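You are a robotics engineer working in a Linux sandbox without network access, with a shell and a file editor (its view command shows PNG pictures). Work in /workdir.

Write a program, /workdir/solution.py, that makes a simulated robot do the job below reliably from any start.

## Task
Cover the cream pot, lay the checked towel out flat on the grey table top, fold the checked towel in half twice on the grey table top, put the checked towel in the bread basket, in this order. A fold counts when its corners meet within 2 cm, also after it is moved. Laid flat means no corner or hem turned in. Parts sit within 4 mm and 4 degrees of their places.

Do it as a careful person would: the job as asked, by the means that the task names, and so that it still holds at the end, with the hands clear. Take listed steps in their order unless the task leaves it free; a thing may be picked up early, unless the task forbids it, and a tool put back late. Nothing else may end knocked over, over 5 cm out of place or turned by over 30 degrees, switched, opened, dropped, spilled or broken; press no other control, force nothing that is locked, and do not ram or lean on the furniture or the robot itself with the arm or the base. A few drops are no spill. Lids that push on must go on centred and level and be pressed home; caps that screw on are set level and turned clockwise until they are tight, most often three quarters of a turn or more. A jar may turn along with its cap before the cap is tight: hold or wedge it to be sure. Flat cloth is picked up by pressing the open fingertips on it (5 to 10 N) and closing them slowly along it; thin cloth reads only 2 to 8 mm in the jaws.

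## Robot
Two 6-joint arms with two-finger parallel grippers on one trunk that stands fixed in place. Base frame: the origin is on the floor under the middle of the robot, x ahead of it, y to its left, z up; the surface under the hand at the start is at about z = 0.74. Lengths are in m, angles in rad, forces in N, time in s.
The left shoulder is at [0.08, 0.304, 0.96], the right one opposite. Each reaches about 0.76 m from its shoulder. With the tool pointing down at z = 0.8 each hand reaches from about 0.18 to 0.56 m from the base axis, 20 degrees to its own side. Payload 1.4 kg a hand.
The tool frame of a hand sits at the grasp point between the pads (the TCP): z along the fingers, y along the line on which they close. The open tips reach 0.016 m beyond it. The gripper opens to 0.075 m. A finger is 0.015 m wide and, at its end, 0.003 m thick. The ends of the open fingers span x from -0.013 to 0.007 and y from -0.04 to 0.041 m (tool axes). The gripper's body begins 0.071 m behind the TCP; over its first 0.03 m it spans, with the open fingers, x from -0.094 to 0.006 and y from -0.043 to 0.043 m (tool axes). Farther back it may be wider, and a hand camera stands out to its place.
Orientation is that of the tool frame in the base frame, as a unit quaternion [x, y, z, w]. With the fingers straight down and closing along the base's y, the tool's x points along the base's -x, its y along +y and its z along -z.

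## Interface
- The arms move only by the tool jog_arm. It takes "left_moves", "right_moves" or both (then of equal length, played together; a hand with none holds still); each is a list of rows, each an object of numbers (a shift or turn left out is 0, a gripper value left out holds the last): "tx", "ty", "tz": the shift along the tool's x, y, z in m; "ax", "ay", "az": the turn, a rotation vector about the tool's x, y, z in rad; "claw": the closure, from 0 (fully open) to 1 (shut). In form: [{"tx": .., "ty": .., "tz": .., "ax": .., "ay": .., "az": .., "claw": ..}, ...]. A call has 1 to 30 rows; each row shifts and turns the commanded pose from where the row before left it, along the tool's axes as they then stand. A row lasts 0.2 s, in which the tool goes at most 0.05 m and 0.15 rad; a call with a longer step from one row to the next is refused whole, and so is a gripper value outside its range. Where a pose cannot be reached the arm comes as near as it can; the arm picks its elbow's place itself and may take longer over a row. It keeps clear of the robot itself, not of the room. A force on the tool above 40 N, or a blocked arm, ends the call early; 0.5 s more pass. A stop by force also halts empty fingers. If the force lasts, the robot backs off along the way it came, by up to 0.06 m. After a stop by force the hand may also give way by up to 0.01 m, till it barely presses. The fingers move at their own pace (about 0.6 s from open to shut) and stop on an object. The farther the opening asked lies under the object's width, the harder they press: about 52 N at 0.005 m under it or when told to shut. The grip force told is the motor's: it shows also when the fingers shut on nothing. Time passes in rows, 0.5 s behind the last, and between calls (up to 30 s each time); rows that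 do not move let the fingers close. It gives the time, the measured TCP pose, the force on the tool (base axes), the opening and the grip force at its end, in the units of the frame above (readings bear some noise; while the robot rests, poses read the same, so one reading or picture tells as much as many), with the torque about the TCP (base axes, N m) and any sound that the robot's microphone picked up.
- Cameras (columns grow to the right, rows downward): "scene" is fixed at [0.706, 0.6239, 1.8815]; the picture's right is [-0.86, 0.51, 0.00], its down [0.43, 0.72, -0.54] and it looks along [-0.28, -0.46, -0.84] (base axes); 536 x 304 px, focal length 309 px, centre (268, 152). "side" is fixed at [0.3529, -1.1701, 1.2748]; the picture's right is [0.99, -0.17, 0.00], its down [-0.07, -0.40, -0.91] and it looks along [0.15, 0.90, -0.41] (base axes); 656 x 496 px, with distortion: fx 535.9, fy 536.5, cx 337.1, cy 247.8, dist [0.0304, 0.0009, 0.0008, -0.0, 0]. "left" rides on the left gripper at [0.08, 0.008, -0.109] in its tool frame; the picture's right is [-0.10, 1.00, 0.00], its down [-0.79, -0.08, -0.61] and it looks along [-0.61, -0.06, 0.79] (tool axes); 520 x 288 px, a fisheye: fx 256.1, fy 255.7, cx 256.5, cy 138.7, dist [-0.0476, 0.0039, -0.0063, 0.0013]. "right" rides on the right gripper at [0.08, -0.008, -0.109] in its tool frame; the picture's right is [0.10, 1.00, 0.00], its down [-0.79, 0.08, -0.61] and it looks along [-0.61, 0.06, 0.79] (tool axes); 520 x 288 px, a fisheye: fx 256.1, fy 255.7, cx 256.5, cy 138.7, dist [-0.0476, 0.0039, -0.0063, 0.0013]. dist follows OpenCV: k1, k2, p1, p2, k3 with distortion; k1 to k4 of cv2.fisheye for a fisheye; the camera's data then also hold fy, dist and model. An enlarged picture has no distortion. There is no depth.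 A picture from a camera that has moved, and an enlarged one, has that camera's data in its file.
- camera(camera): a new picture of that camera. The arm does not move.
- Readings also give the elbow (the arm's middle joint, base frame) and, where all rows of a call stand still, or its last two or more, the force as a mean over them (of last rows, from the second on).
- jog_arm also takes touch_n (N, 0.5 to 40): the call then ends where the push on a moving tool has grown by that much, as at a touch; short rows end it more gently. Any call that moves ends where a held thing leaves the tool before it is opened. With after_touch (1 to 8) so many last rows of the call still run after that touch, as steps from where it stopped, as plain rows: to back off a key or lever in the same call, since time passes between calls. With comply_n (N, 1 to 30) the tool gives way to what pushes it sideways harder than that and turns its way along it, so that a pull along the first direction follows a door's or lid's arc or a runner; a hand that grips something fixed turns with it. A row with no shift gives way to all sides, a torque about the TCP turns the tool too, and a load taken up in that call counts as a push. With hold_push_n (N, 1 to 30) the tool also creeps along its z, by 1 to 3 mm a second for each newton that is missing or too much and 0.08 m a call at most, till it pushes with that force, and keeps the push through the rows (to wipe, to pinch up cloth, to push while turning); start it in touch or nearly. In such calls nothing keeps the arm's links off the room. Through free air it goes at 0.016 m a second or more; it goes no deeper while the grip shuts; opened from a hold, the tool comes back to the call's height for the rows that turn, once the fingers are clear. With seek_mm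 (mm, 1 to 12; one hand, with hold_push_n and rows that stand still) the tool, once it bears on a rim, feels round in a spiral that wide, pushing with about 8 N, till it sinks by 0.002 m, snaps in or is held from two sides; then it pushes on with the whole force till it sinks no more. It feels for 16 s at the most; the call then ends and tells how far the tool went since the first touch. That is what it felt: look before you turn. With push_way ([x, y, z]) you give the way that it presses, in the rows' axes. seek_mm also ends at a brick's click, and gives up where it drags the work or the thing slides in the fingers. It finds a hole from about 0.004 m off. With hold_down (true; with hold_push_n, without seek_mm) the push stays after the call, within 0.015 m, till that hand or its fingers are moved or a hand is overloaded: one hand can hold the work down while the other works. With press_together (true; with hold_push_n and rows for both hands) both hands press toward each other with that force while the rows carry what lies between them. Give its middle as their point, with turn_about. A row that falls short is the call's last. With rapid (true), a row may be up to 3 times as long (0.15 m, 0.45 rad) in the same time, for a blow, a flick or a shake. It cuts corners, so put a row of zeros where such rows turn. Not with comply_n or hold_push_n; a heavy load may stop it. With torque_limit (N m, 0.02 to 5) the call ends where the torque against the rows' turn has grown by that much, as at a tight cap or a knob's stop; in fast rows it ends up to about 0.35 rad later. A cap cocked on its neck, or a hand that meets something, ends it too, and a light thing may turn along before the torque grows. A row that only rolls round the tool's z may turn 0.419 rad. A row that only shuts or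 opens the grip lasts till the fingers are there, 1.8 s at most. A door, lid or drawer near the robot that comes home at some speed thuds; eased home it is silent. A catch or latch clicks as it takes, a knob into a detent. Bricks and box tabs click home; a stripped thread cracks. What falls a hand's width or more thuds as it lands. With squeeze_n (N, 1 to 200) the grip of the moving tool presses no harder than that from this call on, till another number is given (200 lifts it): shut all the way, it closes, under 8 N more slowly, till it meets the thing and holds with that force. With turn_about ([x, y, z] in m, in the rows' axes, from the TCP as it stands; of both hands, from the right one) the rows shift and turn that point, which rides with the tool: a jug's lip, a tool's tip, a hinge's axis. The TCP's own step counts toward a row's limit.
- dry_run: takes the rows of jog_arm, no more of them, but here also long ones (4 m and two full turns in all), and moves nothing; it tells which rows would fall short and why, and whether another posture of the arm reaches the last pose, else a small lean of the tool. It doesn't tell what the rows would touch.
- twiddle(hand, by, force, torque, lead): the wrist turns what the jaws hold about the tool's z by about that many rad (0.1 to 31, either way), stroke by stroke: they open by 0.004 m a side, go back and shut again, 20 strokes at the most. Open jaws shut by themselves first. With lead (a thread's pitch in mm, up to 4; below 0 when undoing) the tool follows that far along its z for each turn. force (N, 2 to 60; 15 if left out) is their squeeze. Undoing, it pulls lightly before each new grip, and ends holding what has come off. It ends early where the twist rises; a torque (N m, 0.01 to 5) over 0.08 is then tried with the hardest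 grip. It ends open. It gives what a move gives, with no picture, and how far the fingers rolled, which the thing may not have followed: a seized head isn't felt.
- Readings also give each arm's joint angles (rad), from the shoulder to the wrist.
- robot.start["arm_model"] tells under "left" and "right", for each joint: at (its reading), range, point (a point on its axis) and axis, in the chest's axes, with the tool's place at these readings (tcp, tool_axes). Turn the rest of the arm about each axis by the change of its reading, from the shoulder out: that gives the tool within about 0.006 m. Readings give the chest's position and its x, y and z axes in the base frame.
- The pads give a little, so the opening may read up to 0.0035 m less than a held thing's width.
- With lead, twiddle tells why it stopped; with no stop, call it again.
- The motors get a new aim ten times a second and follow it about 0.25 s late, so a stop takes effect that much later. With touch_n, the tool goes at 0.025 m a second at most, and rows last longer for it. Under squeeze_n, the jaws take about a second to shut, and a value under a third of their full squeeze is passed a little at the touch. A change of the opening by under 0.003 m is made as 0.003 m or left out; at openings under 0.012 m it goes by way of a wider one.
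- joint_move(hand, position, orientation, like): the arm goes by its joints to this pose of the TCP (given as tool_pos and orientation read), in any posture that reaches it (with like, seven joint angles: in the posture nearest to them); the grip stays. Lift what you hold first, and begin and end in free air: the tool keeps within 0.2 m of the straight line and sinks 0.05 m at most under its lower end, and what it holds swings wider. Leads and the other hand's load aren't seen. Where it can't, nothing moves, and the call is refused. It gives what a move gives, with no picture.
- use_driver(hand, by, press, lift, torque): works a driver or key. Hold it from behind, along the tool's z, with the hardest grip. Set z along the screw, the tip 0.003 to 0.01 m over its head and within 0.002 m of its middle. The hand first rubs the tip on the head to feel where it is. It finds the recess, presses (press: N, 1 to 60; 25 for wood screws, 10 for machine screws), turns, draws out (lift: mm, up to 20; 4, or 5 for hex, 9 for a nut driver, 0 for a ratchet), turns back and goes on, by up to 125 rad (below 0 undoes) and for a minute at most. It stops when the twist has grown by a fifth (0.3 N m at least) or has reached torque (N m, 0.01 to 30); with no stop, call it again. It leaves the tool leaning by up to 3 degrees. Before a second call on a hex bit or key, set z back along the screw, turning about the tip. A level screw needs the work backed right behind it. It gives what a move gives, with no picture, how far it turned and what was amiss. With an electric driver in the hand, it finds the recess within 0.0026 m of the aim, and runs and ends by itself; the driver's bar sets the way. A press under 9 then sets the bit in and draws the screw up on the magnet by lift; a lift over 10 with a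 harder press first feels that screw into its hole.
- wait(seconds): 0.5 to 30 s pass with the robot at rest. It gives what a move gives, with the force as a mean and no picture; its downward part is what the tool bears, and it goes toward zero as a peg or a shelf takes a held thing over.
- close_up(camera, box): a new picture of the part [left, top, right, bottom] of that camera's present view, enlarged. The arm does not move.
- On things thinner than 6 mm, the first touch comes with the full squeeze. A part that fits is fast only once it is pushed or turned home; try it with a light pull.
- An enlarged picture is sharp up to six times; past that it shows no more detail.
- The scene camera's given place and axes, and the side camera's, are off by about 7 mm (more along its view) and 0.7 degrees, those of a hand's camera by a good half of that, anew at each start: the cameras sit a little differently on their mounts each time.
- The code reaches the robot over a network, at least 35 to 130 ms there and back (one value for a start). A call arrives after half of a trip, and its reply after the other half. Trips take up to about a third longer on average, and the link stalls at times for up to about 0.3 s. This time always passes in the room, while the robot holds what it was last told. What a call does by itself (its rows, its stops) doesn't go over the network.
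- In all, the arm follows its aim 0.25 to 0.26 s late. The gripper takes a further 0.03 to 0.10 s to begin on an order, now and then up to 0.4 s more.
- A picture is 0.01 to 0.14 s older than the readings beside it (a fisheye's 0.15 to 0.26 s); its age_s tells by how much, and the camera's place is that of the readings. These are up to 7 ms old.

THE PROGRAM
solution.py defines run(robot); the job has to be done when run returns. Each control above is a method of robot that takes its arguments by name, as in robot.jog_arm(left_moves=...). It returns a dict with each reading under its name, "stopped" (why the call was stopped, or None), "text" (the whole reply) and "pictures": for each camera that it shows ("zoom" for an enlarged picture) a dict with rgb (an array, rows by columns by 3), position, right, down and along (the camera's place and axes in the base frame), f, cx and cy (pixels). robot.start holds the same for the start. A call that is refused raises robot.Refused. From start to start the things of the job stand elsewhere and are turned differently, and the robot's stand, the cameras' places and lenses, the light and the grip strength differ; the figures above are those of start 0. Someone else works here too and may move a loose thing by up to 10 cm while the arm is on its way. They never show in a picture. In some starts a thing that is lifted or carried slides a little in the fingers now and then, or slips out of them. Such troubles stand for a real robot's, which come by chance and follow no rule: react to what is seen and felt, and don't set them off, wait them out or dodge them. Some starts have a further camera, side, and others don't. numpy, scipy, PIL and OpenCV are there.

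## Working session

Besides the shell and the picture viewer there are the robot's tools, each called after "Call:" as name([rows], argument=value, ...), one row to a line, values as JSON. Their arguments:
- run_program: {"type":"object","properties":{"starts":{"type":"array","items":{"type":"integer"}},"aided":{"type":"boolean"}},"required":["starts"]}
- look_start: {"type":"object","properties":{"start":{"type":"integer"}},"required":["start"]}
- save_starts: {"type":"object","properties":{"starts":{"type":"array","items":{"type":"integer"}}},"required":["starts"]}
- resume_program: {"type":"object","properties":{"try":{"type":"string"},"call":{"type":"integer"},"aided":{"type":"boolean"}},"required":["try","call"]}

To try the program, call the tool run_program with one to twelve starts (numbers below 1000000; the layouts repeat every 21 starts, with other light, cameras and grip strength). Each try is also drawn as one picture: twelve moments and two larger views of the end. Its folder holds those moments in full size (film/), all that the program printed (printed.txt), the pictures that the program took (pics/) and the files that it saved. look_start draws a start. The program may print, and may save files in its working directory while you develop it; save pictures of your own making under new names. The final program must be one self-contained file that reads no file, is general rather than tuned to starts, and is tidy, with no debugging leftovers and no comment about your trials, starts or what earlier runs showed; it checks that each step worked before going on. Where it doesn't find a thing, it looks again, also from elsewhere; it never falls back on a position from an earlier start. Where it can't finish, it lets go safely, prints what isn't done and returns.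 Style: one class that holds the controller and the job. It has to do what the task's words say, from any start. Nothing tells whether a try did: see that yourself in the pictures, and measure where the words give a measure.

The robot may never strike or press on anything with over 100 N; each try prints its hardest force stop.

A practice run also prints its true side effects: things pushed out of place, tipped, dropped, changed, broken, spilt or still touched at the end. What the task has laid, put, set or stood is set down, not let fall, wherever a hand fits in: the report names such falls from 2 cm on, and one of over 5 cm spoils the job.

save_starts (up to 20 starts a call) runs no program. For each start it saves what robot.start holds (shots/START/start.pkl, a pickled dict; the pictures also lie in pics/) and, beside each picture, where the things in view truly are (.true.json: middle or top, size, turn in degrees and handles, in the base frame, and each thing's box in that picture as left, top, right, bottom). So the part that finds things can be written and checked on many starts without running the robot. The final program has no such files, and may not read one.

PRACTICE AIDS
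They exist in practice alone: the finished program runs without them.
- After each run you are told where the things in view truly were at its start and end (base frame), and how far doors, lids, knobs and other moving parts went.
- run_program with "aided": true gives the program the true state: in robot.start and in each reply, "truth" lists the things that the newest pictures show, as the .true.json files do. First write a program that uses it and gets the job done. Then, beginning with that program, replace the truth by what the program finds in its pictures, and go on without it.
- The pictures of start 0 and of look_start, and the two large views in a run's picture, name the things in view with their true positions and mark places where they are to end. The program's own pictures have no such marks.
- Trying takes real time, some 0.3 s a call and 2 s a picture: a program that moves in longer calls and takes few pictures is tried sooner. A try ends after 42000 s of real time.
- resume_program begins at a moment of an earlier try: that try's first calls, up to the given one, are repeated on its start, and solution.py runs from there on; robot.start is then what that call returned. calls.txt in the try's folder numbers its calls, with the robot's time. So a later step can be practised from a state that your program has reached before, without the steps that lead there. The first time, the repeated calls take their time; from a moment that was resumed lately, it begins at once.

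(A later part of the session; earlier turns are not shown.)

View /workdir/tmp/m.png

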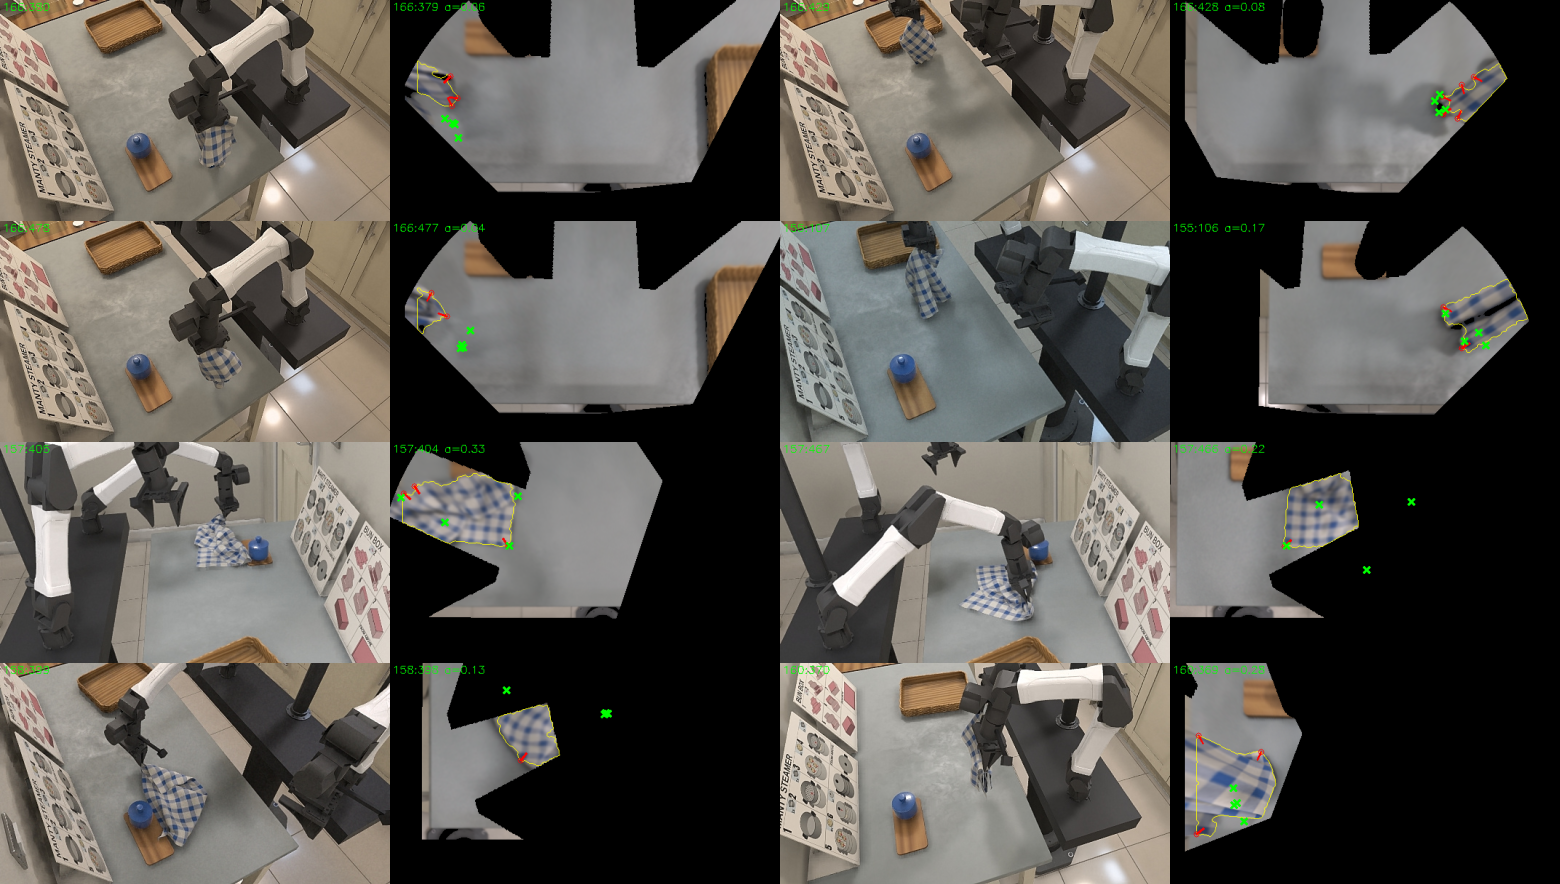

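```bash
cd /workdir; wc -l src/*.py; cat src/00_head.py src/10_motion.py
```

```text
  221 src/00_head.py
  179 src/10_motion.py
  137 src/20_camera.py
  141 src/25_things.py
  121 src/30_sight.py
  143 src/35_lid.py
  396 src/40_towel.py
  271 src/50_fold.py
   42 src/devtail.py
 1651 total
"""Cover the cream pot, lay the towel out flat, fold it twice and put it in the bread basket.

A place of a hand is six numbers: x, y, z of its fingertips, the heading (the way its camera
faces, seen from above) and the lean of the fingers toward that heading and to the left of it.
"""
import contextlib
import itertools
from types import SimpleNamespace

import cv2
import numpy as np
from scipy import ndimage
from scipy.optimize import least_squares
from scipy.spatial.transform import Rotation

HANDS = ("left", "right")
OTHER = {"left": "right", "right": "left"}
SIDE = {"left": 1.0, "right": -1.0}
UP = np.array([0.0, 0.0, 1.0])
STEPS = ("cover the pot", "lay the towel flat", "fold it twice", "put it in the basket")
SETBACKS = (RuntimeError, ValueError, IndexError)
TIME_LIMIT = 1500

# The robot.
SHOULDER = {"left": np.array([0.06, 0.3, 0.96]), "right": np.array([0.06, -0.3, 0.96])}
SHOULDER_OUT, UPPER_ARM, FOREARM, FOREARM_BEND, WRIST = 0.02, 0.264, 0.2522, 0.2402, 0.074
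WRIST_TO_TCP = np.array([0.044, 0.0, 0.1663])
JOINT_LOW = np.array([-2.4, -1.4, 0.78, -1.42, -1.4, -1.95])
JOINT_HIGH = np.array([2.4, 1.95, 2.95, 1.42, 1.4, 1.95])
POINTING_DOWN = np.diag([-1.0, 1.0, -1.0])
FULL_OPENING = 0.075
FINGERTIP = np.array([0.003, 0.0, 0.016])
BULGES = np.array([[0.085, 0.0, -0.16], [0.085, 0.0, -0.11], [0.0, 0.06, -0.055], [0.0, -0.06, -0.055], [-0.044, 0.0, -0.24],
                   [-0.094, 0.03, -0.071], [-0.094, -0.03, -0.071]])
UNDERSIDE = np.array([[x, y, z] for x, z in ((-0.094, -0.071), (-0.06, -0.065), (-0.03, -0.025), (0.0, -0.071), (0.1, -0.11))
                      for y in (-0.04, 0.0, 0.04)])
TRUNK_FRONT, TRUNK_TOP = 0.19, 0.93
WIDE_BOX = [90, 0, 430, 200]
FINGER_PEAKS = np.array([[0.0055, -0.0397, 0.016], [0.0055, 0.0397, 0.016]])

# The things.
TABLE_Z = 0.74
TOWEL_LONG, TOWEL_SHORT, CHECK = 0.47, 0.33, 0.0394
INSET, CREASE_BITE = 0.021, 0.05
HEAP_HANG, CORNER_HANG, HEM_HANG, DIAGONAL_HANG = 0.41, 0.555, 0.3, 0.22
LEAST_SPAN, HEM_SPAN, DIAGONAL_SPAN = 0.37, 0.445, 0.55
BASKET_HALF, BASKET_TOP = np.array([0.1525, 0.1175]), 0.785
TABLE_HALF, BOARD_HALF = np.array([0.345, 0.595]), np.array([0.047, 0.095])
SIGNS = np.array([[1, 1], [1, -1], [-1, -1], [-1, 1]])

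# The pot and its lid: rings of (radius, height) from where the two meet. A pose is x, y, z and two tilts.
POT = ((0.0365, -0.05), (0.037, -0.002), (0.036, 0.0))
LID = ((0.029, -0.007), (0.037, 0.0005), (0.0368, 0.0025), (0.011, 0.027), (0.0085, 0.03))
LID_ON_POT = POT[:1] + LID[1:]
LID_IN_HAND = ((0.011, 0.03), (0.0305, -0.007), *LID[1:3])
POT_RIM, KNOB = 0.803, 0.023

# The map of the table: a grid of points in the base frame.
CELL = 0.002
GRID = np.stack(np.meshgrid(np.arange(0, 1, CELL), np.arange(-1, 1, CELL), indexing="ij"), -1)


def turn(vector):
    """Rotation matrix of a rotation vector."""
    return cv2.Rodrigues(np.asarray(vector, float))[0]


def turn_between(first, second):
    """Rotation vector, in the axes of the first orientation, that leads to the second."""
    return Rotation.from_matrix(first.T @ second).as_rotvec()


def norm(vectors):
    return np.linalg.norm(vectors, axis=-1)


def unit(vectors):
    return vectors / (norm(vectors)[..., None] + 1e-12)


def bearing(vector):
    return np.arctan2(vector[1], vector[0])


def way(angle):
    return np.array([np.cos(angle), np.sin(angle)])


def wrap(angle):
    return (angle + np.pi) % (2 * np.pi) - np.pi


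def at_height(points, z):
    points = np.asarray(points, float)[..., :2]
    return np.concatenate([points, np.full(points.shape[:-1] + (1,), z)], -1)


def across(vector):
    return np.array([-vector[1], vector[0]])


def place_at(point, height, heading, lean=0.0, cant=0.0):
    """The place at some height over a point of the table."""
    return np.r_[point[:2], TABLE_Z + height, heading, lean, cant]


def slanted(point, height, heading, slant):
    """The place at which the fingers slant by so much along the base's x and y."""
    return place_at(point, height, heading, *(slant @ np.c_[way(heading), across(way(heading))]))


def shifted(place, step=(0, 0), rise=0.0):
    return place + np.r_[step, rise, 0, 0, 0]


def rolled(place, angle):
    """A place without cant, rolled about its heading."""
    heading, lean = place[3:5]
    return np.r_[place[:3], heading - lean * np.tan(angle / 2), lean * np.cos(angle) / np.sinc(angle / np.pi), angle]


def axes_at(place):
    return turn(place[3] * UP) @ turn([place[5], -place[4], 0]) @ POINTING_DOWN


def outside(pose, half, points):
    """How far points lie outside a rectangle with this middle and turn, seen from above."""
    return (abs((points[..., :2] - pose[:2]) @ np.c_[way(pose[2]), across(way(pose[2]))]) - half).max(-1)


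def round_body(shape, pose):
    """Points on the rings of a round thing."""
    ring = way(np.linspace(0, 2 * np.pi, 48, endpoint=False)).T
    return pose[:3] + np.array([at_height(radius * ring, z) for radius, z in shape]) @ turn([*pose[3:], 0]).T


def silhouette(view, points):
    """The pixels of a view that a convex thing with these points covers."""
    pixels = project(view, points).reshape(-1, 2).clip(-3000, 3000).astype(np.int32)
    return cv2.fillConvexPoly(np.zeros(view["rgb"].shape[:2], np.uint8), cv2.convexHull(pixels), 1) > 0


def disc(radius):
    """A round window on the map."""
    return cv2.getStructuringElement(cv2.MORPH_ELLIPSE, (2 * round(radius / CELL) + 1,) * 2)


def on_map(values, points):
    return ndimage.map_coordinates(values, np.moveaxis((points - GRID[0, 0]) / CELL, -1, 0), order=0)


def tool_pose(hand, joints):
    """Forward kinematics: position and axes of the tool."""
    swing, shoulder, elbow, pitch, sideways, roll = joints
    slopes = np.array([shoulder, shoulder + elbow - FOREARM_BEND, shoulder + elbow + pitch])
    links = np.array([UPPER_ARM, FOREARM, WRIST])
    plane = turn(swing * UP)
    axes = plane @ turn([0, slopes[2], 0]) @ turn([-sideways, 0, 0]) @ turn(roll * UP)
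    wrist = plane @ [SHOULDER_OUT + links @ np.sin(slopes), 0, links @ np.cos(slopes)]
    return SHOULDER[hand] + wrist + axes @ WRIST_TO_TCP, axes


def joint_angles(hand, position, axes):
    """Inverse kinematics; beyond its reach the arm comes out straight."""
    wrist = position - axes @ WRIST_TO_TCP - SHOULDER[hand]
    swing = bearing(wrist)
    local = turn(-swing * UP) @ axes
    slope = np.arctan2(local[0, 2], local[2, 2]) % (2 * np.pi)
    unrolled = np.array([np.cos(slope), 0, -np.sin(slope)]) @ local
    out = np.hypot(*wrist[:2]) - SHOULDER_OUT - WRIST * np.sin(slope)
    high = wrist[2] - WRIST * np.cos(slope)
    bend = np.arccos(np.clip((out**2 + high**2 - UPPER_ARM**2 - FOREARM**2) / (2 * UPPER_ARM * FOREARM), -1, 1))
    shoulder = np.arctan2(out, high) - np.arctan2(FOREARM * np.sin(bend), UPPER_ARM + FOREARM * np.cos(bend))
    elbow = bend + FOREARM_BEND
    return np.array([swing, shoulder, elbow, slope - shoulder - elbow,
                     np.arcsin(np.clip(local[1, 2], -1, 1)), -bearing(unrolled)])


def project(view, points):
    """Pixels at which points of the room appear in a view; points behind it land far outside."""
    x, y, z = np.moveaxis((np.asarray(points, float) - view["position"]) @ view["axes"], -1, 0)
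    if view.get("model") == "fisheye":
        radius = np.hypot(x, y) + 1e-9
        angle = np.minimum(np.arctan2(radius, z), 1.4)
        scale = angle * np.polyval([*view["dist"][::-1], 1], angle**2) / radius
    else:
        scale = 1 / np.maximum(z, 1e-3)
    return np.stack([view["cx"] + view["f"] * x * scale, view["cy"] + view.get("fy", view["f"]) * y * scale], -1) - 0.5


def sight_lines(view, pixels):
    """Unit directions, in the camera's axes, in which pixels look."""
    flat = (np.asarray(pixels, float) + 0.5 - [view["cx"], view["cy"]]) / [view["f"], view.get("fy", view["f"])]
    radius = norm(flat)[..., None]
    angle = np.arctan(radius)
    if view.get("model") == "fisheye":
        for _ in range(8):
            angle = radius / np.polyval([*view["dist"][::-1], 1], angle**2)
    return np.concatenate([unit(flat) * np.sin(angle), np.cos(angle)], -1)


class TowelJob:
    """The controller of both arms and the job that it does with them."""

    def __init__(self, robot):
        self.robot = robot
        self.state, self.done = robot.start, 0
        self.joint_error = {hand: np.zeros(6) for hand in HANDS}
        self.base_error = {hand: np.zeros(3) for hand in HANDS}
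        self.aimed = {hand: self.reading(hand) for hand in HANDS}
        self.place = {hand: np.r_[position + axes @ FINGERTIP, bearing(-axes[:, 0]), 0, 0]
                      for hand, (position, axes) in self.aimed.items()}
        self.table_middle, self.table_turn, self.centre, self.lane = None, 0.0, 0.0, 0.0
        self.pot = self.lid = self.basket = self.basket_edge = self.board = self.board_edge = None
        self.told_mount, self.mount, self.backward, self.floor = {}, {}, {}, {}
        for hand, (position, axes) in self.aimed.items():
            picture = robot.start["pictures"][hand]
            self.told_mount[hand] = self.mount[hand] = (
                (picture["position"] - position) @ axes,
                axes.T @ np.c_[picture["right"], picture["down"], picture["along"]])

    def reading(self, hand):
        return (np.array(self.state[hand + "_tool_pos"]),
                Rotation.from_quat(self.state[hand + "_orientation"]).as_matrix())

    def opening(self, hand):
        return self.state[hand + "_grip_width"]

    def corrected(self, hand, position, axes, sign=1):
        """The true pose for a reading of the tool or, with sign -1, the reading for a true pose."""
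        shift = self.base_error[hand]
        joints = joint_angles(hand, position - shift * (sign < 0), axes)
        moved, axes = tool_pose(hand, joints + sign * self.joint_error[hand])
        return position + moved - tool_pose(hand, joints)[0] + sign * shift, axes

    def pose(self, hand):
        return self.corrected(hand, *self.reading(hand))

    def fingertips(self, hand):
        position, axes = self.pose(hand)
        return position + axes @ FINGERTIP

    def in_reach(self, hand, point, axes):
        """Whether the fingertips can be at a point with the joints in range and the hand clear of things."""
        position = point - axes @ FINGERTIP - self.base_error[hand]
        joints = joint_angles(hand, position, axes) - self.joint_error[hand]
        bulges = position + BULGES @ axes.T
        underside = np.maximum(point, [-9, -9, TABLE_Z]) + (UNDERSIDE - FINGERTIP) @ axes.T
        return bool((joints > JOINT_LOW).all() and (joints < JOINT_HIGH).all()
                    and (bulges[:, 0] + np.maximum(bulges[:, 2] - TRUNK_TOP, 0) > TRUNK_FRONT).all()
                    and (underside[:, 2] > self.skyline(underside)).all())

    def skyline(self, points):
        """How high the covered pot and the basket's rim stand at some points, with a margin."""
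        heights = np.zeros(len(points))
        if self.pot is not None and self.covered():
            heights = np.interp(norm(points[:, :2] - self.pot[:2]), [0.025, 0.05, 0.07], [0.845, 0.822, 0.7])
        if self.basket is not None:
            heights = np.maximum(heights, (abs(self.off_basket(points)) < 0.02) * (BASKET_TOP + 0.005))
        return heights

    def off_basket(self, points):
        return outside(self.basket, BASKET_HALF, points)

    def orientation(self, hand, place, slack=2.0):
        """The tool's axes at a place, tilted by up to slack outward or toward the trunk as the reach needs."""
        axes = axes_at(place)
        outward = np.r_[way(bearing(place[:2] - SHOULDER[hand][:2]) - np.pi / 2), 0]
        for extra in np.arange(0, slack + 0.01, 0.025):
            for tilted in (turn(outward * extra) @ axes, turn([0, min(extra, 0.8), 0]) @ axes):
                if self.in_reach(hand, place[:3], tilted):
                    return tilted
        return None

    def tilt_needed(self, hand, place):
        axes = self.orientation(hand, place)
        return np.inf if axes is None else np.arccos(np.clip(-axes[2, 2], -1, 1))

    def command(self, hand, place):
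        """The reading of the tool that puts the hand at a place or, too near the trunk, a little ahead of it."""
        for ahead in np.arange(6) * 0.01:
            axes = self.orientation(hand, shifted(place, (ahead, 0)))
            if axes is not None:
                return self.corrected(hand, place[:3] + [ahead, 0, 0] - axes @ FINGERTIP, axes, -1)
        raise RuntimeError(f"the {hand} hand cannot reach {place[:3].round(2)}")

    def move(self, routes, pace=0.048, claw=None, rest=0, **options):
        """Take one or both hands, in step, along lists of places."""
        routes = {hand: np.vstack([self.place[hand], route]) for hand, route in routes.items()}
        legs = np.diff(list(routes.values()), axis=1)
        counts = np.maximum(norm(legs[..., :3]) / pace, norm(legs[..., 3:]) / max(0.135, 2.8 * pace)).max(0).astype(int) + 1
        marks = np.concatenate([leg + np.arange(1, count + 1) / count for leg, count in enumerate(counts)])
        paths = {}
        for hand, route in routes.items():
            places = np.array([np.interp(marks, range(len(route)), column) for column in route.T]).T
            paths[hand] = [self.command(hand, place) for place in places]
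            paths[hand] += paths[hand][-1:] * rest
        for hand, route in routes.items():
            self.place[hand] = route[-1].copy()
        self.follow(paths, claw, **options)

    def follow(self, paths, claw=None, **options):
        """Send poses, in terms of the readings, as rows; claw is one closure or one for each pose."""
        count = len(next(iter(paths.values())))
        claws = [None] * count if claw is None else np.broadcast_to(claw, count)
        rows, stride = {hand: [] for hand in paths}, 3 if options.get("rapid") else 1
        for index in range(count):
            steps = {hand: (path[index][0] - self.aimed[hand][0], turn_between(self.aimed[hand][1], path[index][1]))
                     for hand, path in paths.items()}
            parts = int(max(max(norm(shift) / 0.0498, norm(spin) / 0.148) for shift, spin in steps.values()) / stride) + 1
            for hand, (shift, spin) in steps.items():
                for part in range(parts):
                    step = np.r_[shift @ self.aimed[hand][1] @ turn(spin * part / parts), spin] / parts
                    row = dict(zip(("tx", "ty", "tz", "ax", "ay", "az"), step.round(6).tolist()))
                    rows[hand].append(row if claws[index] is None else {**row, "claw": float(claws[index])})
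                self.aimed[hand] = paths[hand][index]
        for first in range(0, len(rows[hand]), 30):
            self.state = self.robot.jog_arm(**{hand + "_moves": rows[hand][first:first + 30] for hand in rows}, **options)
            if self.state["stopped"] or "out of reach" in self.state["text"]:
                for hand in paths:
                    self.take_stock(hand)
                raise RuntimeError(f"a move fell short ({self.state['stopped'] or 'out of reach'})")
        for hand in paths:
            if self.place[hand][2] > TABLE_Z:
                self.track(hand)

    def take_stock(self, hand):
        """Start anew from where a hand has come to rest."""
        axes = self.pose(hand)[1]
        outward = bearing(self.fingertips(hand)[:2] - SHOULDER[hand][:2])
        heading = outward + wrap(bearing(axes[:, 1]) - np.pi / 2 - outward)
        self.aimed[hand] = self.reading(hand)
        self.place[hand] = np.r_[self.fingertips(hand), heading, np.arctan2(axes[:2, 2] @ way(heading), -axes[2, 2]), 0]

    def track(self, hand):
        """Draw the believed command toward the reading: sag and pressing set the two apart unseen."""
        position, axes = self.reading(hand)
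        shift, spin = self.aimed[hand][0] - position, turn_between(axes, self.aimed[hand][1])
        self.aimed[hand] = (position + np.clip(0.8 * shift, -0.005, 0.005), axes @ turn(np.clip(0.8 * spin, -0.02, 0.02)))

    def settle(self, hands, within=0.002, tries=3):
        """Make up for the joints' friction till the hands are at their places."""
        for _ in range(tries):
            paths = {}
            for hand in hands:
                wanted, (position, axes) = self.command(hand, self.place[hand]), self.reading(hand)
                if norm(wanted[0] - position) > within:
                    paths[hand] = [(self.aimed[hand][0] + wanted[0] - position,
                                    wanted[1] @ axes.T @ self.aimed[hand][1])] * 2
            if not paths:
                return
            self.follow(paths)

    def nudge(self, steps, pace=0.012, **options):
        """Shift hands by a step each in short rows, keeping what settling has made up."""
        shares = np.linspace(0, 1, int(max(map(norm, steps.values())) / pace) + 2)[1:]
        paths = {}
        for hand, step in steps.items():
            position, axes = self.aimed[hand]
            self.place[hand][:3] += step
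            paths[hand] = [(position + share * step, axes) for share in shares]
        self.follow(paths, **options)

    def lift(self, hands, height, **options):
        self.move({hand: [shifted(self.place[hand], rise=height)] for hand in hands}, **options)

    def grip(self, hands, width):
        """Set the jaws, also where the arm falls short of its pose."""
        with contextlib.suppress(RuntimeError):
            self.follow({hand: [self.aimed[hand]] for hand in hands}, 1 - width / FULL_OPENING)

    def spot(self, ahead, aside):
        """A point on the table, measured from its middle away from the robot and to the left."""
        return self.table_middle + ahead * way(self.table_turn) + aside * across(way(self.table_turn))

    def on_table(self, points):
        """The reverse of spot."""
        return (points[..., :2] - self.table_middle) @ np.c_[way(self.table_turn), across(way(self.table_turn))]

    def abreast(self, x):
        """How far ahead of the table's middle a point lies that is x ahead of the robot."""
        return self.on_table(np.array([x, 0.0]))[0]

    def station(self, hand, ahead, aside, height, heading=None, lean=0.0):
        """A place over the table. The hand faces away from its shoulder or, as far as the wrist rolls, a given way."""
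        point = self.spot(ahead, aside)
        outward = bearing(point - SHOULDER[hand][:2])
        roll = 0 if heading is None else np.clip(self.table_turn + heading - outward, -1.65, 1.65)
        return place_at(point, height, outward + roll, lean)

    def park(self, hand):
        """Take an empty hand up and out of the other's way."""
        aside = place_at([0.3, 0.42 * SIDE[hand]], 0.28, 0.3 * SIDE[hand], 0.2)
        if norm(self.place[hand] - aside) > 0.001:
            self.move({hand: [self.raised(hand), aside]}, claw=0)

    def raised(self, hand):
        """The place over a hand at which it is clear of everything on the table."""
        return shifted(self.place[hand], rise=max(TABLE_Z + 0.13 - self.place[hand][2], 0))
```

```bash
cd /workdir; cat src/40_towel.py
```

```text
    # ------------------------------------------------------------------ handling cloth

    def grasp_place(self, hand, point, along, leeway=1.2):
        """The place on the table whose jaws close most nearly across a direction, with little lean; None if out of reach."""
        outward = bearing(point - SHOULDER[hand][:2])
        choices = []
        for offset, flip, lean in itertools.product(np.arange(-12, 13) * 0.1, (0, np.pi), np.arange(-12, 19) * 0.05):
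            roll = wrap(bearing(along) + flip + offset - outward)
            cost = 2 * abs(offset) + 0.7 * abs(lean) + 0.1 * abs(roll) + max(abs(roll) - 1.6, 0)
            if abs(offset) <= leeway and abs(roll) < JOINT_HIGH[5] + 0.3:
                choices.append((cost, outward + roll, lean))
        for _, heading, lean in sorted(choices):
            clear = outside(self.board, BOARD_HALF, point + np.outer([-0.028, 0.028], across(way(heading)))).min() > 0.006
            if clear and all(self.orientation(hand, place_at(point, height, heading, lean), 0) is not None for height in (-0.035, 0.04)):
                return place_at(point, 0, heading, lean)
        return None

    def hover(self, places, width):
        """Bring the open hands over their places on the table."""
        if any(place is None for place in places.values()):
            raise RuntimeError("the towel lies out of reach")
        self.move({hand: [self.raised(hand), shifted(place, rise=0.11), shifted(place, rise=0.02)] for hand, place in places.items()},
                  claw=1 - width / FULL_OPENING)

    def press(self, places, within=0.0025, tries=2):
        """Set the fingertips down on the table from just over their places."""
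        self.settle(places, within, tries)
        # The soft arm slides outward as it presses, so it aims a little toward its shoulder.
        self.nudge({hand: np.r_[0.005 * unit(SHOULDER[hand][:2] - place[:2]), -0.03] for hand, place in places.items()})

    def bear(self, paths, claw=None):
        """Follow poses while the fingertips press on the table with a steady force."""
        down = np.mean([-UP @ path[0][1] for path in paths.values()], 0)
        self.follow(paths, claw, hold_push_n=8, push_way=unit(down).tolist())

    def unevenness(self, hand):
        """Which fingertip bears the load, from -1 to 1 along the line on which they close."""
        force, torque = (np.array(self.state[hand + key]) @ self.reading(hand)[1] for key in ("_force", "_ft_torque"))
        return np.clip((torque[0] + FINGERTIP[2] * force[1]) / min(force[2], -3) / (self.opening(hand) / 2 + 0.002), -1, 1)

    def level(self, hands):
        """Roll the pressing hands till both fingertips bear."""
        rolls = dict.fromkeys(hands, 0.0)
        for _ in range(4):
            paths = {}
            for hand, roll in rolls.items():
                position, axes = self.aimed[hand]
                new = axes @ turn([roll, 0, 0])
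                paths[hand] = [(position + (axes - new) @ FINGERTIP, new)] * 2
            self.bear(paths)
            rolls = {hand: -0.016 * self.unevenness(hand) for hand in hands}
            if max(map(abs, rolls.values())) < 0.007:
                return

    def gather(self, places, width, rise):
        """Shut the pressing fingertips and lift them. Tells whether they caught cloth."""
        closure = 1 - width / FULL_OPENING
        try:
            self.bear({hand: [self.aimed[hand]] * 3 for hand in places}, [closure, closure, 1])
            self.move({hand: [shifted(place, rise=rise)] for hand, place in places.items()}, pace=0.02)
        except RuntimeError:
            return False
        self.note("pinched", {hand: round(self.opening(hand), 4) for hand in places})
        return all(map(self.holds, places))

    def pinch(self, hand, place, width=FULL_OPENING):
        self.hover({hand: place}, width)
        self.press({hand: place})
        return self.gather({hand: place}, width, 0.05)

    def holds(self, hand):
        return 0.0011 < self.opening(hand) < 0.025

    def check_hold(self, hands):
        if not all(map(self.holds, hands)):
            raise RuntimeError("the towel has slipped from the jaws")

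    def can_take(self, hand, corner):
        return self.grasp_place(hand, corner.tip + INSET * corner.inward, corner.inward, 0.9) is not None

    def corner_place(self, hand, corner, least=INSET):
        """The place for pinching a corner as near its tip as can be, and the opening for it."""
        for inset in least + np.arange(4) * 0.005:
            place = self.grasp_place(hand, corner.tip + inset * corner.inward, corner.inward)
            if place is not None:
                return place, min(2 * inset + 0.01, FULL_OPENING)
        raise RuntimeError("the towel lies out of reach")

    def take_corner(self, hand, corner, least=INSET):
        """Look at a corner from close by and pinch it. Returns the corner as it looked."""
        for inset in least + np.array([0, 0.003, 0.009]):
            self.move({hand: [self.raised(hand), shifted(self.corner_place(hand, corner, inset)[0], rise=0.13)]}, claw=0, rest=2)
            corner = self.same_corner(self.towel_in([self.look(hand, WIDE_BOX)]), corner)
            self.note("corner", hand, corner.tip, round(corner.likeness, 2))
            if self.pinch(hand, *self.corner_place(hand, corner, inset)):
                self.backward[hand] = corner.inward @ way(self.place[hand][3]) < 0
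                return corner
        raise RuntimeError("the jaws do not catch the corner")

    def take_hem(self, hem):
        """Pinch both corners of a hem, the first giving slack for the second."""
        first = max(HANDS, key=lambda hand: norm(hem.corners[hand].tip - SHOULDER[hand][:2]))
        second = OTHER[first]
        self.take_corner(first, hem.corners[first])
        self.move({first: [shifted(self.place[first], 0.025 * unit(hem.corners[second].tip - hem.corners[first].tip), -0.02)]})
        self.take_corner(second, hem.corners[second])
        self.check_hold(HANDS)

    def let_go(self, hands, gap=0.045):
        """Open the jaws and draw the fingers back off the cloth."""
        self.settle(hands, 0.004, 1)
        self.note("setting", *hands)
        self.grip(hands, gap)
        backs = {hand: -0.045 * self.pose(hand)[1][:, 2] for hand in hands}
        self.move({hand: [shifted(self.place[hand], back[:2], back[2] + rise) for rise in (0, 0.06)] for hand, back in backs.items()}, pace=0.025)

    def give_up_hold(self, hand):
        """Open the jaws and take the hand away, first from the trunk if it is near."""
        self.grip([hand], FULL_OPENING)
        if self.place[hand][0] < 0.24:
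            self.nudge({hand: np.array([0.03, 0, 0.01])})
        self.park(hand)

    def set_down(self, hand):
        """Lower what a hand trails onto the free part of the table and leave it there."""
        aside = np.clip(self.on_table(self.place[hand])[1], self.basket_edge + 0.15, TABLE_HALF[1] - 0.08)
        self.move({hand: [self.station(hand, self.lane, aside, 0.03)]})
        self.let_go([hand], 0.06)
        self.park(hand)

    def recover(self):
        """After a setback: set down on the table what the hands hold, and take them clear."""
        holder = next((hand for hand in HANDS if self.holds(hand) and self.place[hand][2] > TABLE_Z + 0.08), None)
        for hand in HANDS:
            if hand != holder:
                self.give_up_hold(hand)
        if holder:
            self.trail_out(holder, CORNER_HANG)
            self.set_down(holder)

    # ------------------------------------------------------------------ laying the towel out flat

    def span_places(self, ahead, centre, height, apart, trailing=0.0):
        """Places of both hands with the towel between them; its corners point inward, or by an angle toward the robot."""
        places = {}
        for hand in HANDS:
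            place = self.station(hand, ahead, centre + apart / 2 * SIDE[hand], height, SIDE[hand] * (np.pi * self.backward[hand] - np.pi / 2 - trailing))
            # The wrists reach high up only with the fingers leaning forward.
            place[4:] = np.interp(height, [0.1, 0.39], [0, 0.55]) * way(self.table_turn - place[3])
            places[hand] = place
        return places

    def stretch(self, most=0.6):
        """Hang the towel between the hands and draw them apart till it is taut, or so far at most. Returns how far apart they are."""
        def distance():
            return norm(self.fingertips("left") - self.fingertips("right"))

        centre = min(self.centre, self.on_table(np.array([0.4, 0.1]))[1])
        apart = np.clip(distance() - 0.02, 0.3, most - 0.04)
        ends = self.span_places(-0.13, centre, 0.38, apart)
        middle = (self.place["left"][:2] + self.place["right"][:2] + ends["left"][:2] + ends["right"][:2]) / 4
        line = unit(unit(self.place["left"][:2] - self.place["right"][:2]) + across(way(self.table_turn)))
        self.move({hand: [place_at(middle + apart / 2 * SIDE[hand] * line, 0.24, (self.place[hand][3] + ends[hand][3]) / 2), ends[hand]]
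                   for hand in HANDS}, pace=0.04)
        with contextlib.suppress(RuntimeError):
            self.move({hand: [place] for hand, place in self.span_places(-0.13, centre, 0.38, most).items()}, pace=0.012, touch_n=9)
        self.check_hold(HANDS)
        self.note("stretched", round(distance(), 3))
        return distance()

    def lay(self, apart, course, yaws=(0, 0)):
        """Swing the towel, hanging between both hands, through (ahead, height) pairs, one to a row; yaws are for the hands low and high."""
        centre = min(self.centre, TABLE_HALF[1] - 0.035 - apart / 2)
        steps = [self.span_places(ahead, centre, height, apart - 0.01, np.interp(height, [0.04, 0.15], yaws)) for ahead, height in course]
        self.move({hand: [steps[0][hand]] for hand in HANDS}, pace=0.03, rest=5)
        self.check_hold(HANDS)
        self.note("hanging")
        self.move({hand: [step[hand] for step in steps[1:]] for hand in HANDS}, pace=0.148, rest=1, rapid=True)
        self.check_hold(HANDS)

    def lay_toward(self, apart):
        """Draw the hanging towel toward the robot, so that its lower hem stays behind and lies free."""
        self.lay(apart, [(self.board_edge - 0.013, 0.335), (-0.09, 0.29), (-0.19, 0.2), (-0.25, 0.11), (-0.25, 0.03)])

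    def lay_away(self, apart, hang=HEM_HANG, yaws=(0.75, 0.6)):
        """Swing the hanging towel toward the robot and, while it trails, lay it out up to the board."""
        end = self.board_edge - 0.036
        back = max(end - 0.232, self.abreast(0.225))
        swing = [(0.24, hang + 0.08), (0.14, hang + 0.08), (0, hang + 0.08), (0.02, hang + 0.055), (0.06, hang - 0.03), (0.11, 0.55 * hang), (0.165, 0.3 * hang)]
        self.lay(apart, [(back + ahead, height) for ahead, height in swing] + [(end - 0.04, 0.045), (end - 0.018, 0.036), (end, 0.03)], yaws)

    def trail_out(self, hand, hang):
        """Lift the towel, which hangs by so much from one hand, and trail it out along the table to that hand's side."""
        side, limit = SIDE[hand], TABLE_HALF[1] - 0.04
        tail = np.clip(self.on_table(np.array([0.4, -0.18 * side]))[1], self.basket_edge + 0.08, limit - 0.05)
        head = min(tail + 0.48 * side, limit)
        height = np.sqrt(max((hang - 0.04)**2 - (head - tail)**2, 0.08**2))
        self.move({hand: [np.r_[self.place[hand][:2], max(self.place[hand][2], TABLE_Z + 0.3), self.place[hand][3:]],
                          self.station(hand, self.lane, tail + 0.1 * side, hang + 0.03), self.station(hand, self.lane, tail, hang + 0.03),
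                          self.station(hand, self.lane, tail + 0.08 * side, hang - 0.025), self.station(hand, self.lane, head, height)]})
        return head

    def draw_out(self, hand, hang):
        """Trail the towel out with one hand and find its tail with the other."""
        other = OTHER[hand]
        head = self.trail_out(hand, hang)
        self.check_hold([hand])
        self.move({other: [self.station(other, self.lane - 0.08, head - 0.44 * SIDE[hand], 0.3, 0)]}, claw=0, rest=2)
        towel = self.towel_in([self.look(other, WIDE_BOX)])
        self.note("shot", "tail")
        return self.outermost(towel, towel.points, SIDE[other] * across(way(self.table_turn)))

    def take_heap(self, hand, towel):
        """Pinch the towel somewhere near its middle."""
        for aside in (0.05, -0.05, 0):
            towel = self.towel_in([self.view_down(hand, towel.points.mean(0))])
            depth = ndimage.distance_transform_edt(towel.mask)[towel.mask] * CELL
            points = towel.points[depth > min(0.045, 0.8 * depth.max())]
            point = points[norm(points - towel.points.mean(0) - [0, aside]).argmin()]
            if self.pinch(hand, self.grasp_place(hand, point, point - SHOULDER[hand][:2])):
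                return
        raise RuntimeError("the jaws do not catch the towel")

    def take_any_corner(self, towel, doubt):
        """Take a corner that shows, or else draw the towel out till one does. Returns the hand that has it."""
        def nearer(point):
            return "left" if point[1] > -0.02 else "right"

        corners = [corner for corner in towel.corners if corner.likeness > 0.3 + doubt and self.can_take(nearer(corner.tip), corner)]
        corner = max(corners, key=lambda corner: corner.likeness, default=None)
        hand = nearer(corner.tip if corner else towel.points.mean(0) + [0, 0.1])
        self.park(OTHER[hand])
        if corner is None:
            self.take_heap(hand, towel)
            corner = self.draw_out(hand, HEAP_HANG)
            self.set_down(hand)
            hand = OTHER[hand] if self.can_take(OTHER[hand], corner) else hand
            self.park(OTHER[hand])
        self.take_corner(hand, corner)
        return hand

    def take_apex(self, hand, apart):
        """Lay down the stretched towel and move one hand on to the corner that trails on its side."""
        side, held = SIDE[hand], OTHER[hand]
        self.lay_away(apart, np.interp(apart, [HEM_SPAN, DIAGONAL_SPAN], [HEM_HANG - 0.03, DIAGONAL_HANG]), (0, 0))
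        self.let_go([hand])
        over = self.station(hand, max(-0.24, self.abreast(0.28)), self.on_table(self.place[held])[1] + 0.5 * side, 0.28, -1.2 * side)
        self.move({hand: [self.raised(hand), over]}, claw=0, rest=2)
        towel = self.towel_in([self.look(hand, WIDE_BOX)])
        self.note("shot", "apex")
        beyond = towel.points[norm(towel.points - self.place[held][:2]) > 0.34]
        if not len(beyond):
            raise RuntimeError("the towel's corner is not in view")
        return self.take_corner(hand, self.same_corner(towel, self.outermost(towel, beyond, -way(self.table_turn - 0.35 * side))))

    def open_up(self, held):
        """From a corner in one hand, change holds till a long hem is stretched between both. Returns how far apart they are."""
        apart = 0.0
        for _ in range(5):
            hand = OTHER[held]
            if apart < LEAST_SPAN:
                self.give_up_hold(hand)
                self.take_corner(hand, self.draw_out(held, CORNER_HANG))
                apart = self.stretch()
            likeness, apart = self.take_apex(hand, apart).likeness, self.stretch()
            if LEAST_SPAN < apart < HEM_SPAN:
                return apart
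            # A tail is often tucked under, so the hand that surely has a corner keeps it.
            held, apart = (hand, apart) if likeness > 0.4 else (held, 0.0)
        raise RuntimeError("the towel does not open")

    @staticmethod
    def is_pale(towel, line, inward):
        """Whether the hem along a line is the one whose outermost checks are paler than the next."""
        steps = np.outer(np.arange(-0.03, 0.07, CELL), inward)
        edge = line + steps[on_map(towel.mask, line[:, None] + steps).argmax(1)]
        return on_map(towel.blue, edge + 0.004 * inward).mean() < on_map(towel.blue, edge + 0.02 * inward).mean()

    def long_hems(self, towel):
        """Pairs of corners between which a long hem lies on top, the likeliest first."""
        hems = []
        for pair in itertools.combinations(towel.corners, 2):
            left, right = sorted(pair, key=lambda corner: -self.on_table(corner.tip)[1])
            length, along = norm(left.tip - right.tip), unit(left.tip - right.tip)
            inward = across(along) * np.sign(across(along) @ (left.inward + right.inward))
            strip = np.linspace(left.tip - 0.04 * along, right.tip + 0.04 * along, 30) + 0.025 * inward
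            aligned = (on_map(towel.weave * towel.mask, strip) * np.exp(-4j * bearing(along))).real.mean()
            score = aligned - 4 * abs(length - TOWEL_LONG) + 0.15 * (left.likeness + right.likeness)
            if score > 0.3 and -0.11 < length - TOWEL_LONG < 0.03 and self.can_take("left", left) and self.can_take("right", right):
                hems.append(SimpleNamespace(score=score, corners={"left": left, "right": right}, far=inward @ way(self.table_turn) < 0,
                                            clean=min(left.likeness, right.likeness) > 0.3 and length > TOWEL_LONG - 0.03,
                                            pale=self.is_pale(towel, np.linspace(left.tip, right.tip, 120), inward)))
        return sorted(hems, key=lambda hem: -hem.score)

    def side_corners(self, towel, sign):
        """The towel's two far corners or, with sign -1, its two near ones, each under the hand on its side."""
        ahead = way(self.table_turn)
        return {hand: self.outermost(towel, towel.points, sign * ahead + SIDE[hand] * across(ahead)) for hand in HANDS}

    def is_flat(self, towel):
        """Whether the towel shows its whole size and its hems their whole length."""
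        far, near = self.side_corners(towel, 1), self.side_corners(towel, -1)
        ring = np.array([corner.tip for corner in (far["left"], far["right"], near["right"], near["left"])])
        short = [TOWEL_LONG, TOWEL_SHORT] * 2 - norm(ring - np.roll(ring, -1, 0))
        self.note("flat?", round(towel.area, 3), short, self.rectangle_of(towel)[1], self.on_table(ring)[:, 0])
        return towel.area > 0.98 and abs(short).max() < 0.02

    def slide(self, strokes):
        """Drag the cloth under closed fingertips, each by a step that ends at a place."""
        places = {hand: shifted(end, -step) for hand, (end, step) in strokes.items()}
        self.note("slide", strokes)
        self.hover(places, 0)
        self.press(places, 0.004, 1)
        self.bear({hand: [(self.aimed[hand][0] + np.r_[share * step, 0], self.aimed[hand][1]) for share in np.r_[0, np.linspace(0, 1, 10), 1]]
                   for hand, (_, step) in strokes.items()})
        self.note("dragged", {hand: (self.fingertips(hand) - places[hand][:3], self.state[hand + "_force"]) for hand in places})
        for hand in places:
            self.take_stock(hand)
        self.lift(places, 0.06)

    def smooth(self, towel):
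        """Drag the near ends of the towel's sides out with a fingertip each. Tells whether any lagged."""
        far, near = self.side_corners(towel, 1), self.side_corners(towel, -1)
        hem, strokes = far["left"].tip - far["right"].tip, {}
        if towel.area < 0.78 or abs(norm(hem) - TOWEL_LONG) > 0.035 or not all(
                any(norm(corner.tip - end.tip) < 0.02 for corner in towel.corners) for end in near.values()):
            return False
        for hand, corner in near.items():
            back, inward = across(unit(hem)), -SIDE[hand] * unit(hem)
            home = far[hand].tip + (TOWEL_SHORT + 0.006) * back
            side = way(bearing(corner.inward) + SIDE[hand] * np.pi / 4)
            for up in np.arange(0.03, 0.11, 0.01) if 0.014 < norm(home - corner.tip) < 0.11 else ():
                start = corner.tip + up * side - 0.025 * SIDE[hand] * across(side)
                step = home - up * back + 0.025 * inward - start
                step += 0.006 * unit(step)
                end = self.grasp_place(hand, start + step, back)
                if end is not None and (abs(self.on_table(end)) < TABLE_HALF - 0.012).all():
                    strokes[hand] = end, step
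                    break
        if strokes:
            self.slide(strokes)
        return bool(strokes)

    def draw_back(self, towel):
        """Drag the far corners up to the board again, which pulls out what smoothing has left. Tells whether there was room."""
        far, strokes = self.side_corners(towel, 1), {}
        centre = min(self.on_table(far["left"].tip + far["right"].tip - self.table_middle)[1] / 2, TABLE_HALF[1] - 0.25)
        for hand, corner in far.items():
            step = self.spot(self.board_edge - 0.008, centre + (TOWEL_LONG / 2 + 0.004) * SIDE[hand]) - corner.tip
            end = self.grasp_place(hand, corner.tip + 0.035 * corner.inward + step, way(self.table_turn))
            if end is None or norm(step) > 0.15:
                return False
            strokes[hand] = end, step
        if max(step @ way(self.table_turn) for _, step in strokes.values()) < 0.018:
            return False
        self.slide(strokes)
        return True

    def flatten(self):
        """Lay the towel toward the robot, which frees its far hem, and out again by that hem, till it lies flat."""
        swings, strokes, setbacks, turns = 1, 0, 0, 0
        while True:
            towel = self.find_towel()
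            self.note("laid")
            hems = self.long_hems(towel) if setbacks < 2 else []
            # The folds come out most evenly with the pale hem far, so the other hem is turned toward the robot.
            far = [hem for hem in hems if hem.far][:1]
            turning = [hem for hem in far if not hem.pale and turns < 3]
            if self.is_flat(towel) and not turning:
                return towel
            if self.state["time_s"] > TIME_LIMIT:
                raise RuntimeError("the towel does not lie flat")
            ready = [hem for hem in far if hem.clean and not turning and (swings == 0 or swings < 3 and towel.area > 0.85)]
            self.note("ROUND", round(towel.area, 2), [(round(hem.score, 2), hem.far, hem.clean, hem.pale) for hem in hems], [round(c.likeness, 2) for c in towel.corners])
            try:
                strokes = (strokes + 1) * bool(not turning and strokes < 5 and (strokes and self.draw_back(towel) or strokes < 4 and self.smooth(towel)))
                if strokes:
                    continue
                turns += len(turning)
                if hems:
                    self.take_hem(max(ready or turning or hems, key=lambda hem: hem.score - 0.2 * hem.pale))
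                    hand, apart = "right", self.stretch(HEM_SPAN)
                else:
                    hand, apart = self.take_any_corner(towel, 0.4 * setbacks), 0.0
                if apart < LEAST_SPAN:
                    ready, apart = [], self.open_up(hand)
                self.note("LAY", round(apart, 3), "away" if ready else "toward")
                (self.lay_away if ready else self.lay_toward)(apart)
                self.let_go(HANDS)
                # Hems on a towel that shows only half its size may be those of two layers.
                swings, setbacks = (swings + 1) * bool(ready), (setbacks + 1) * (bool(hems) and towel.area < 0.56)
            except SETBACKS as setback:
                self.note("TROUBLE", setback)
                setbacks += 1
                self.recover()
```

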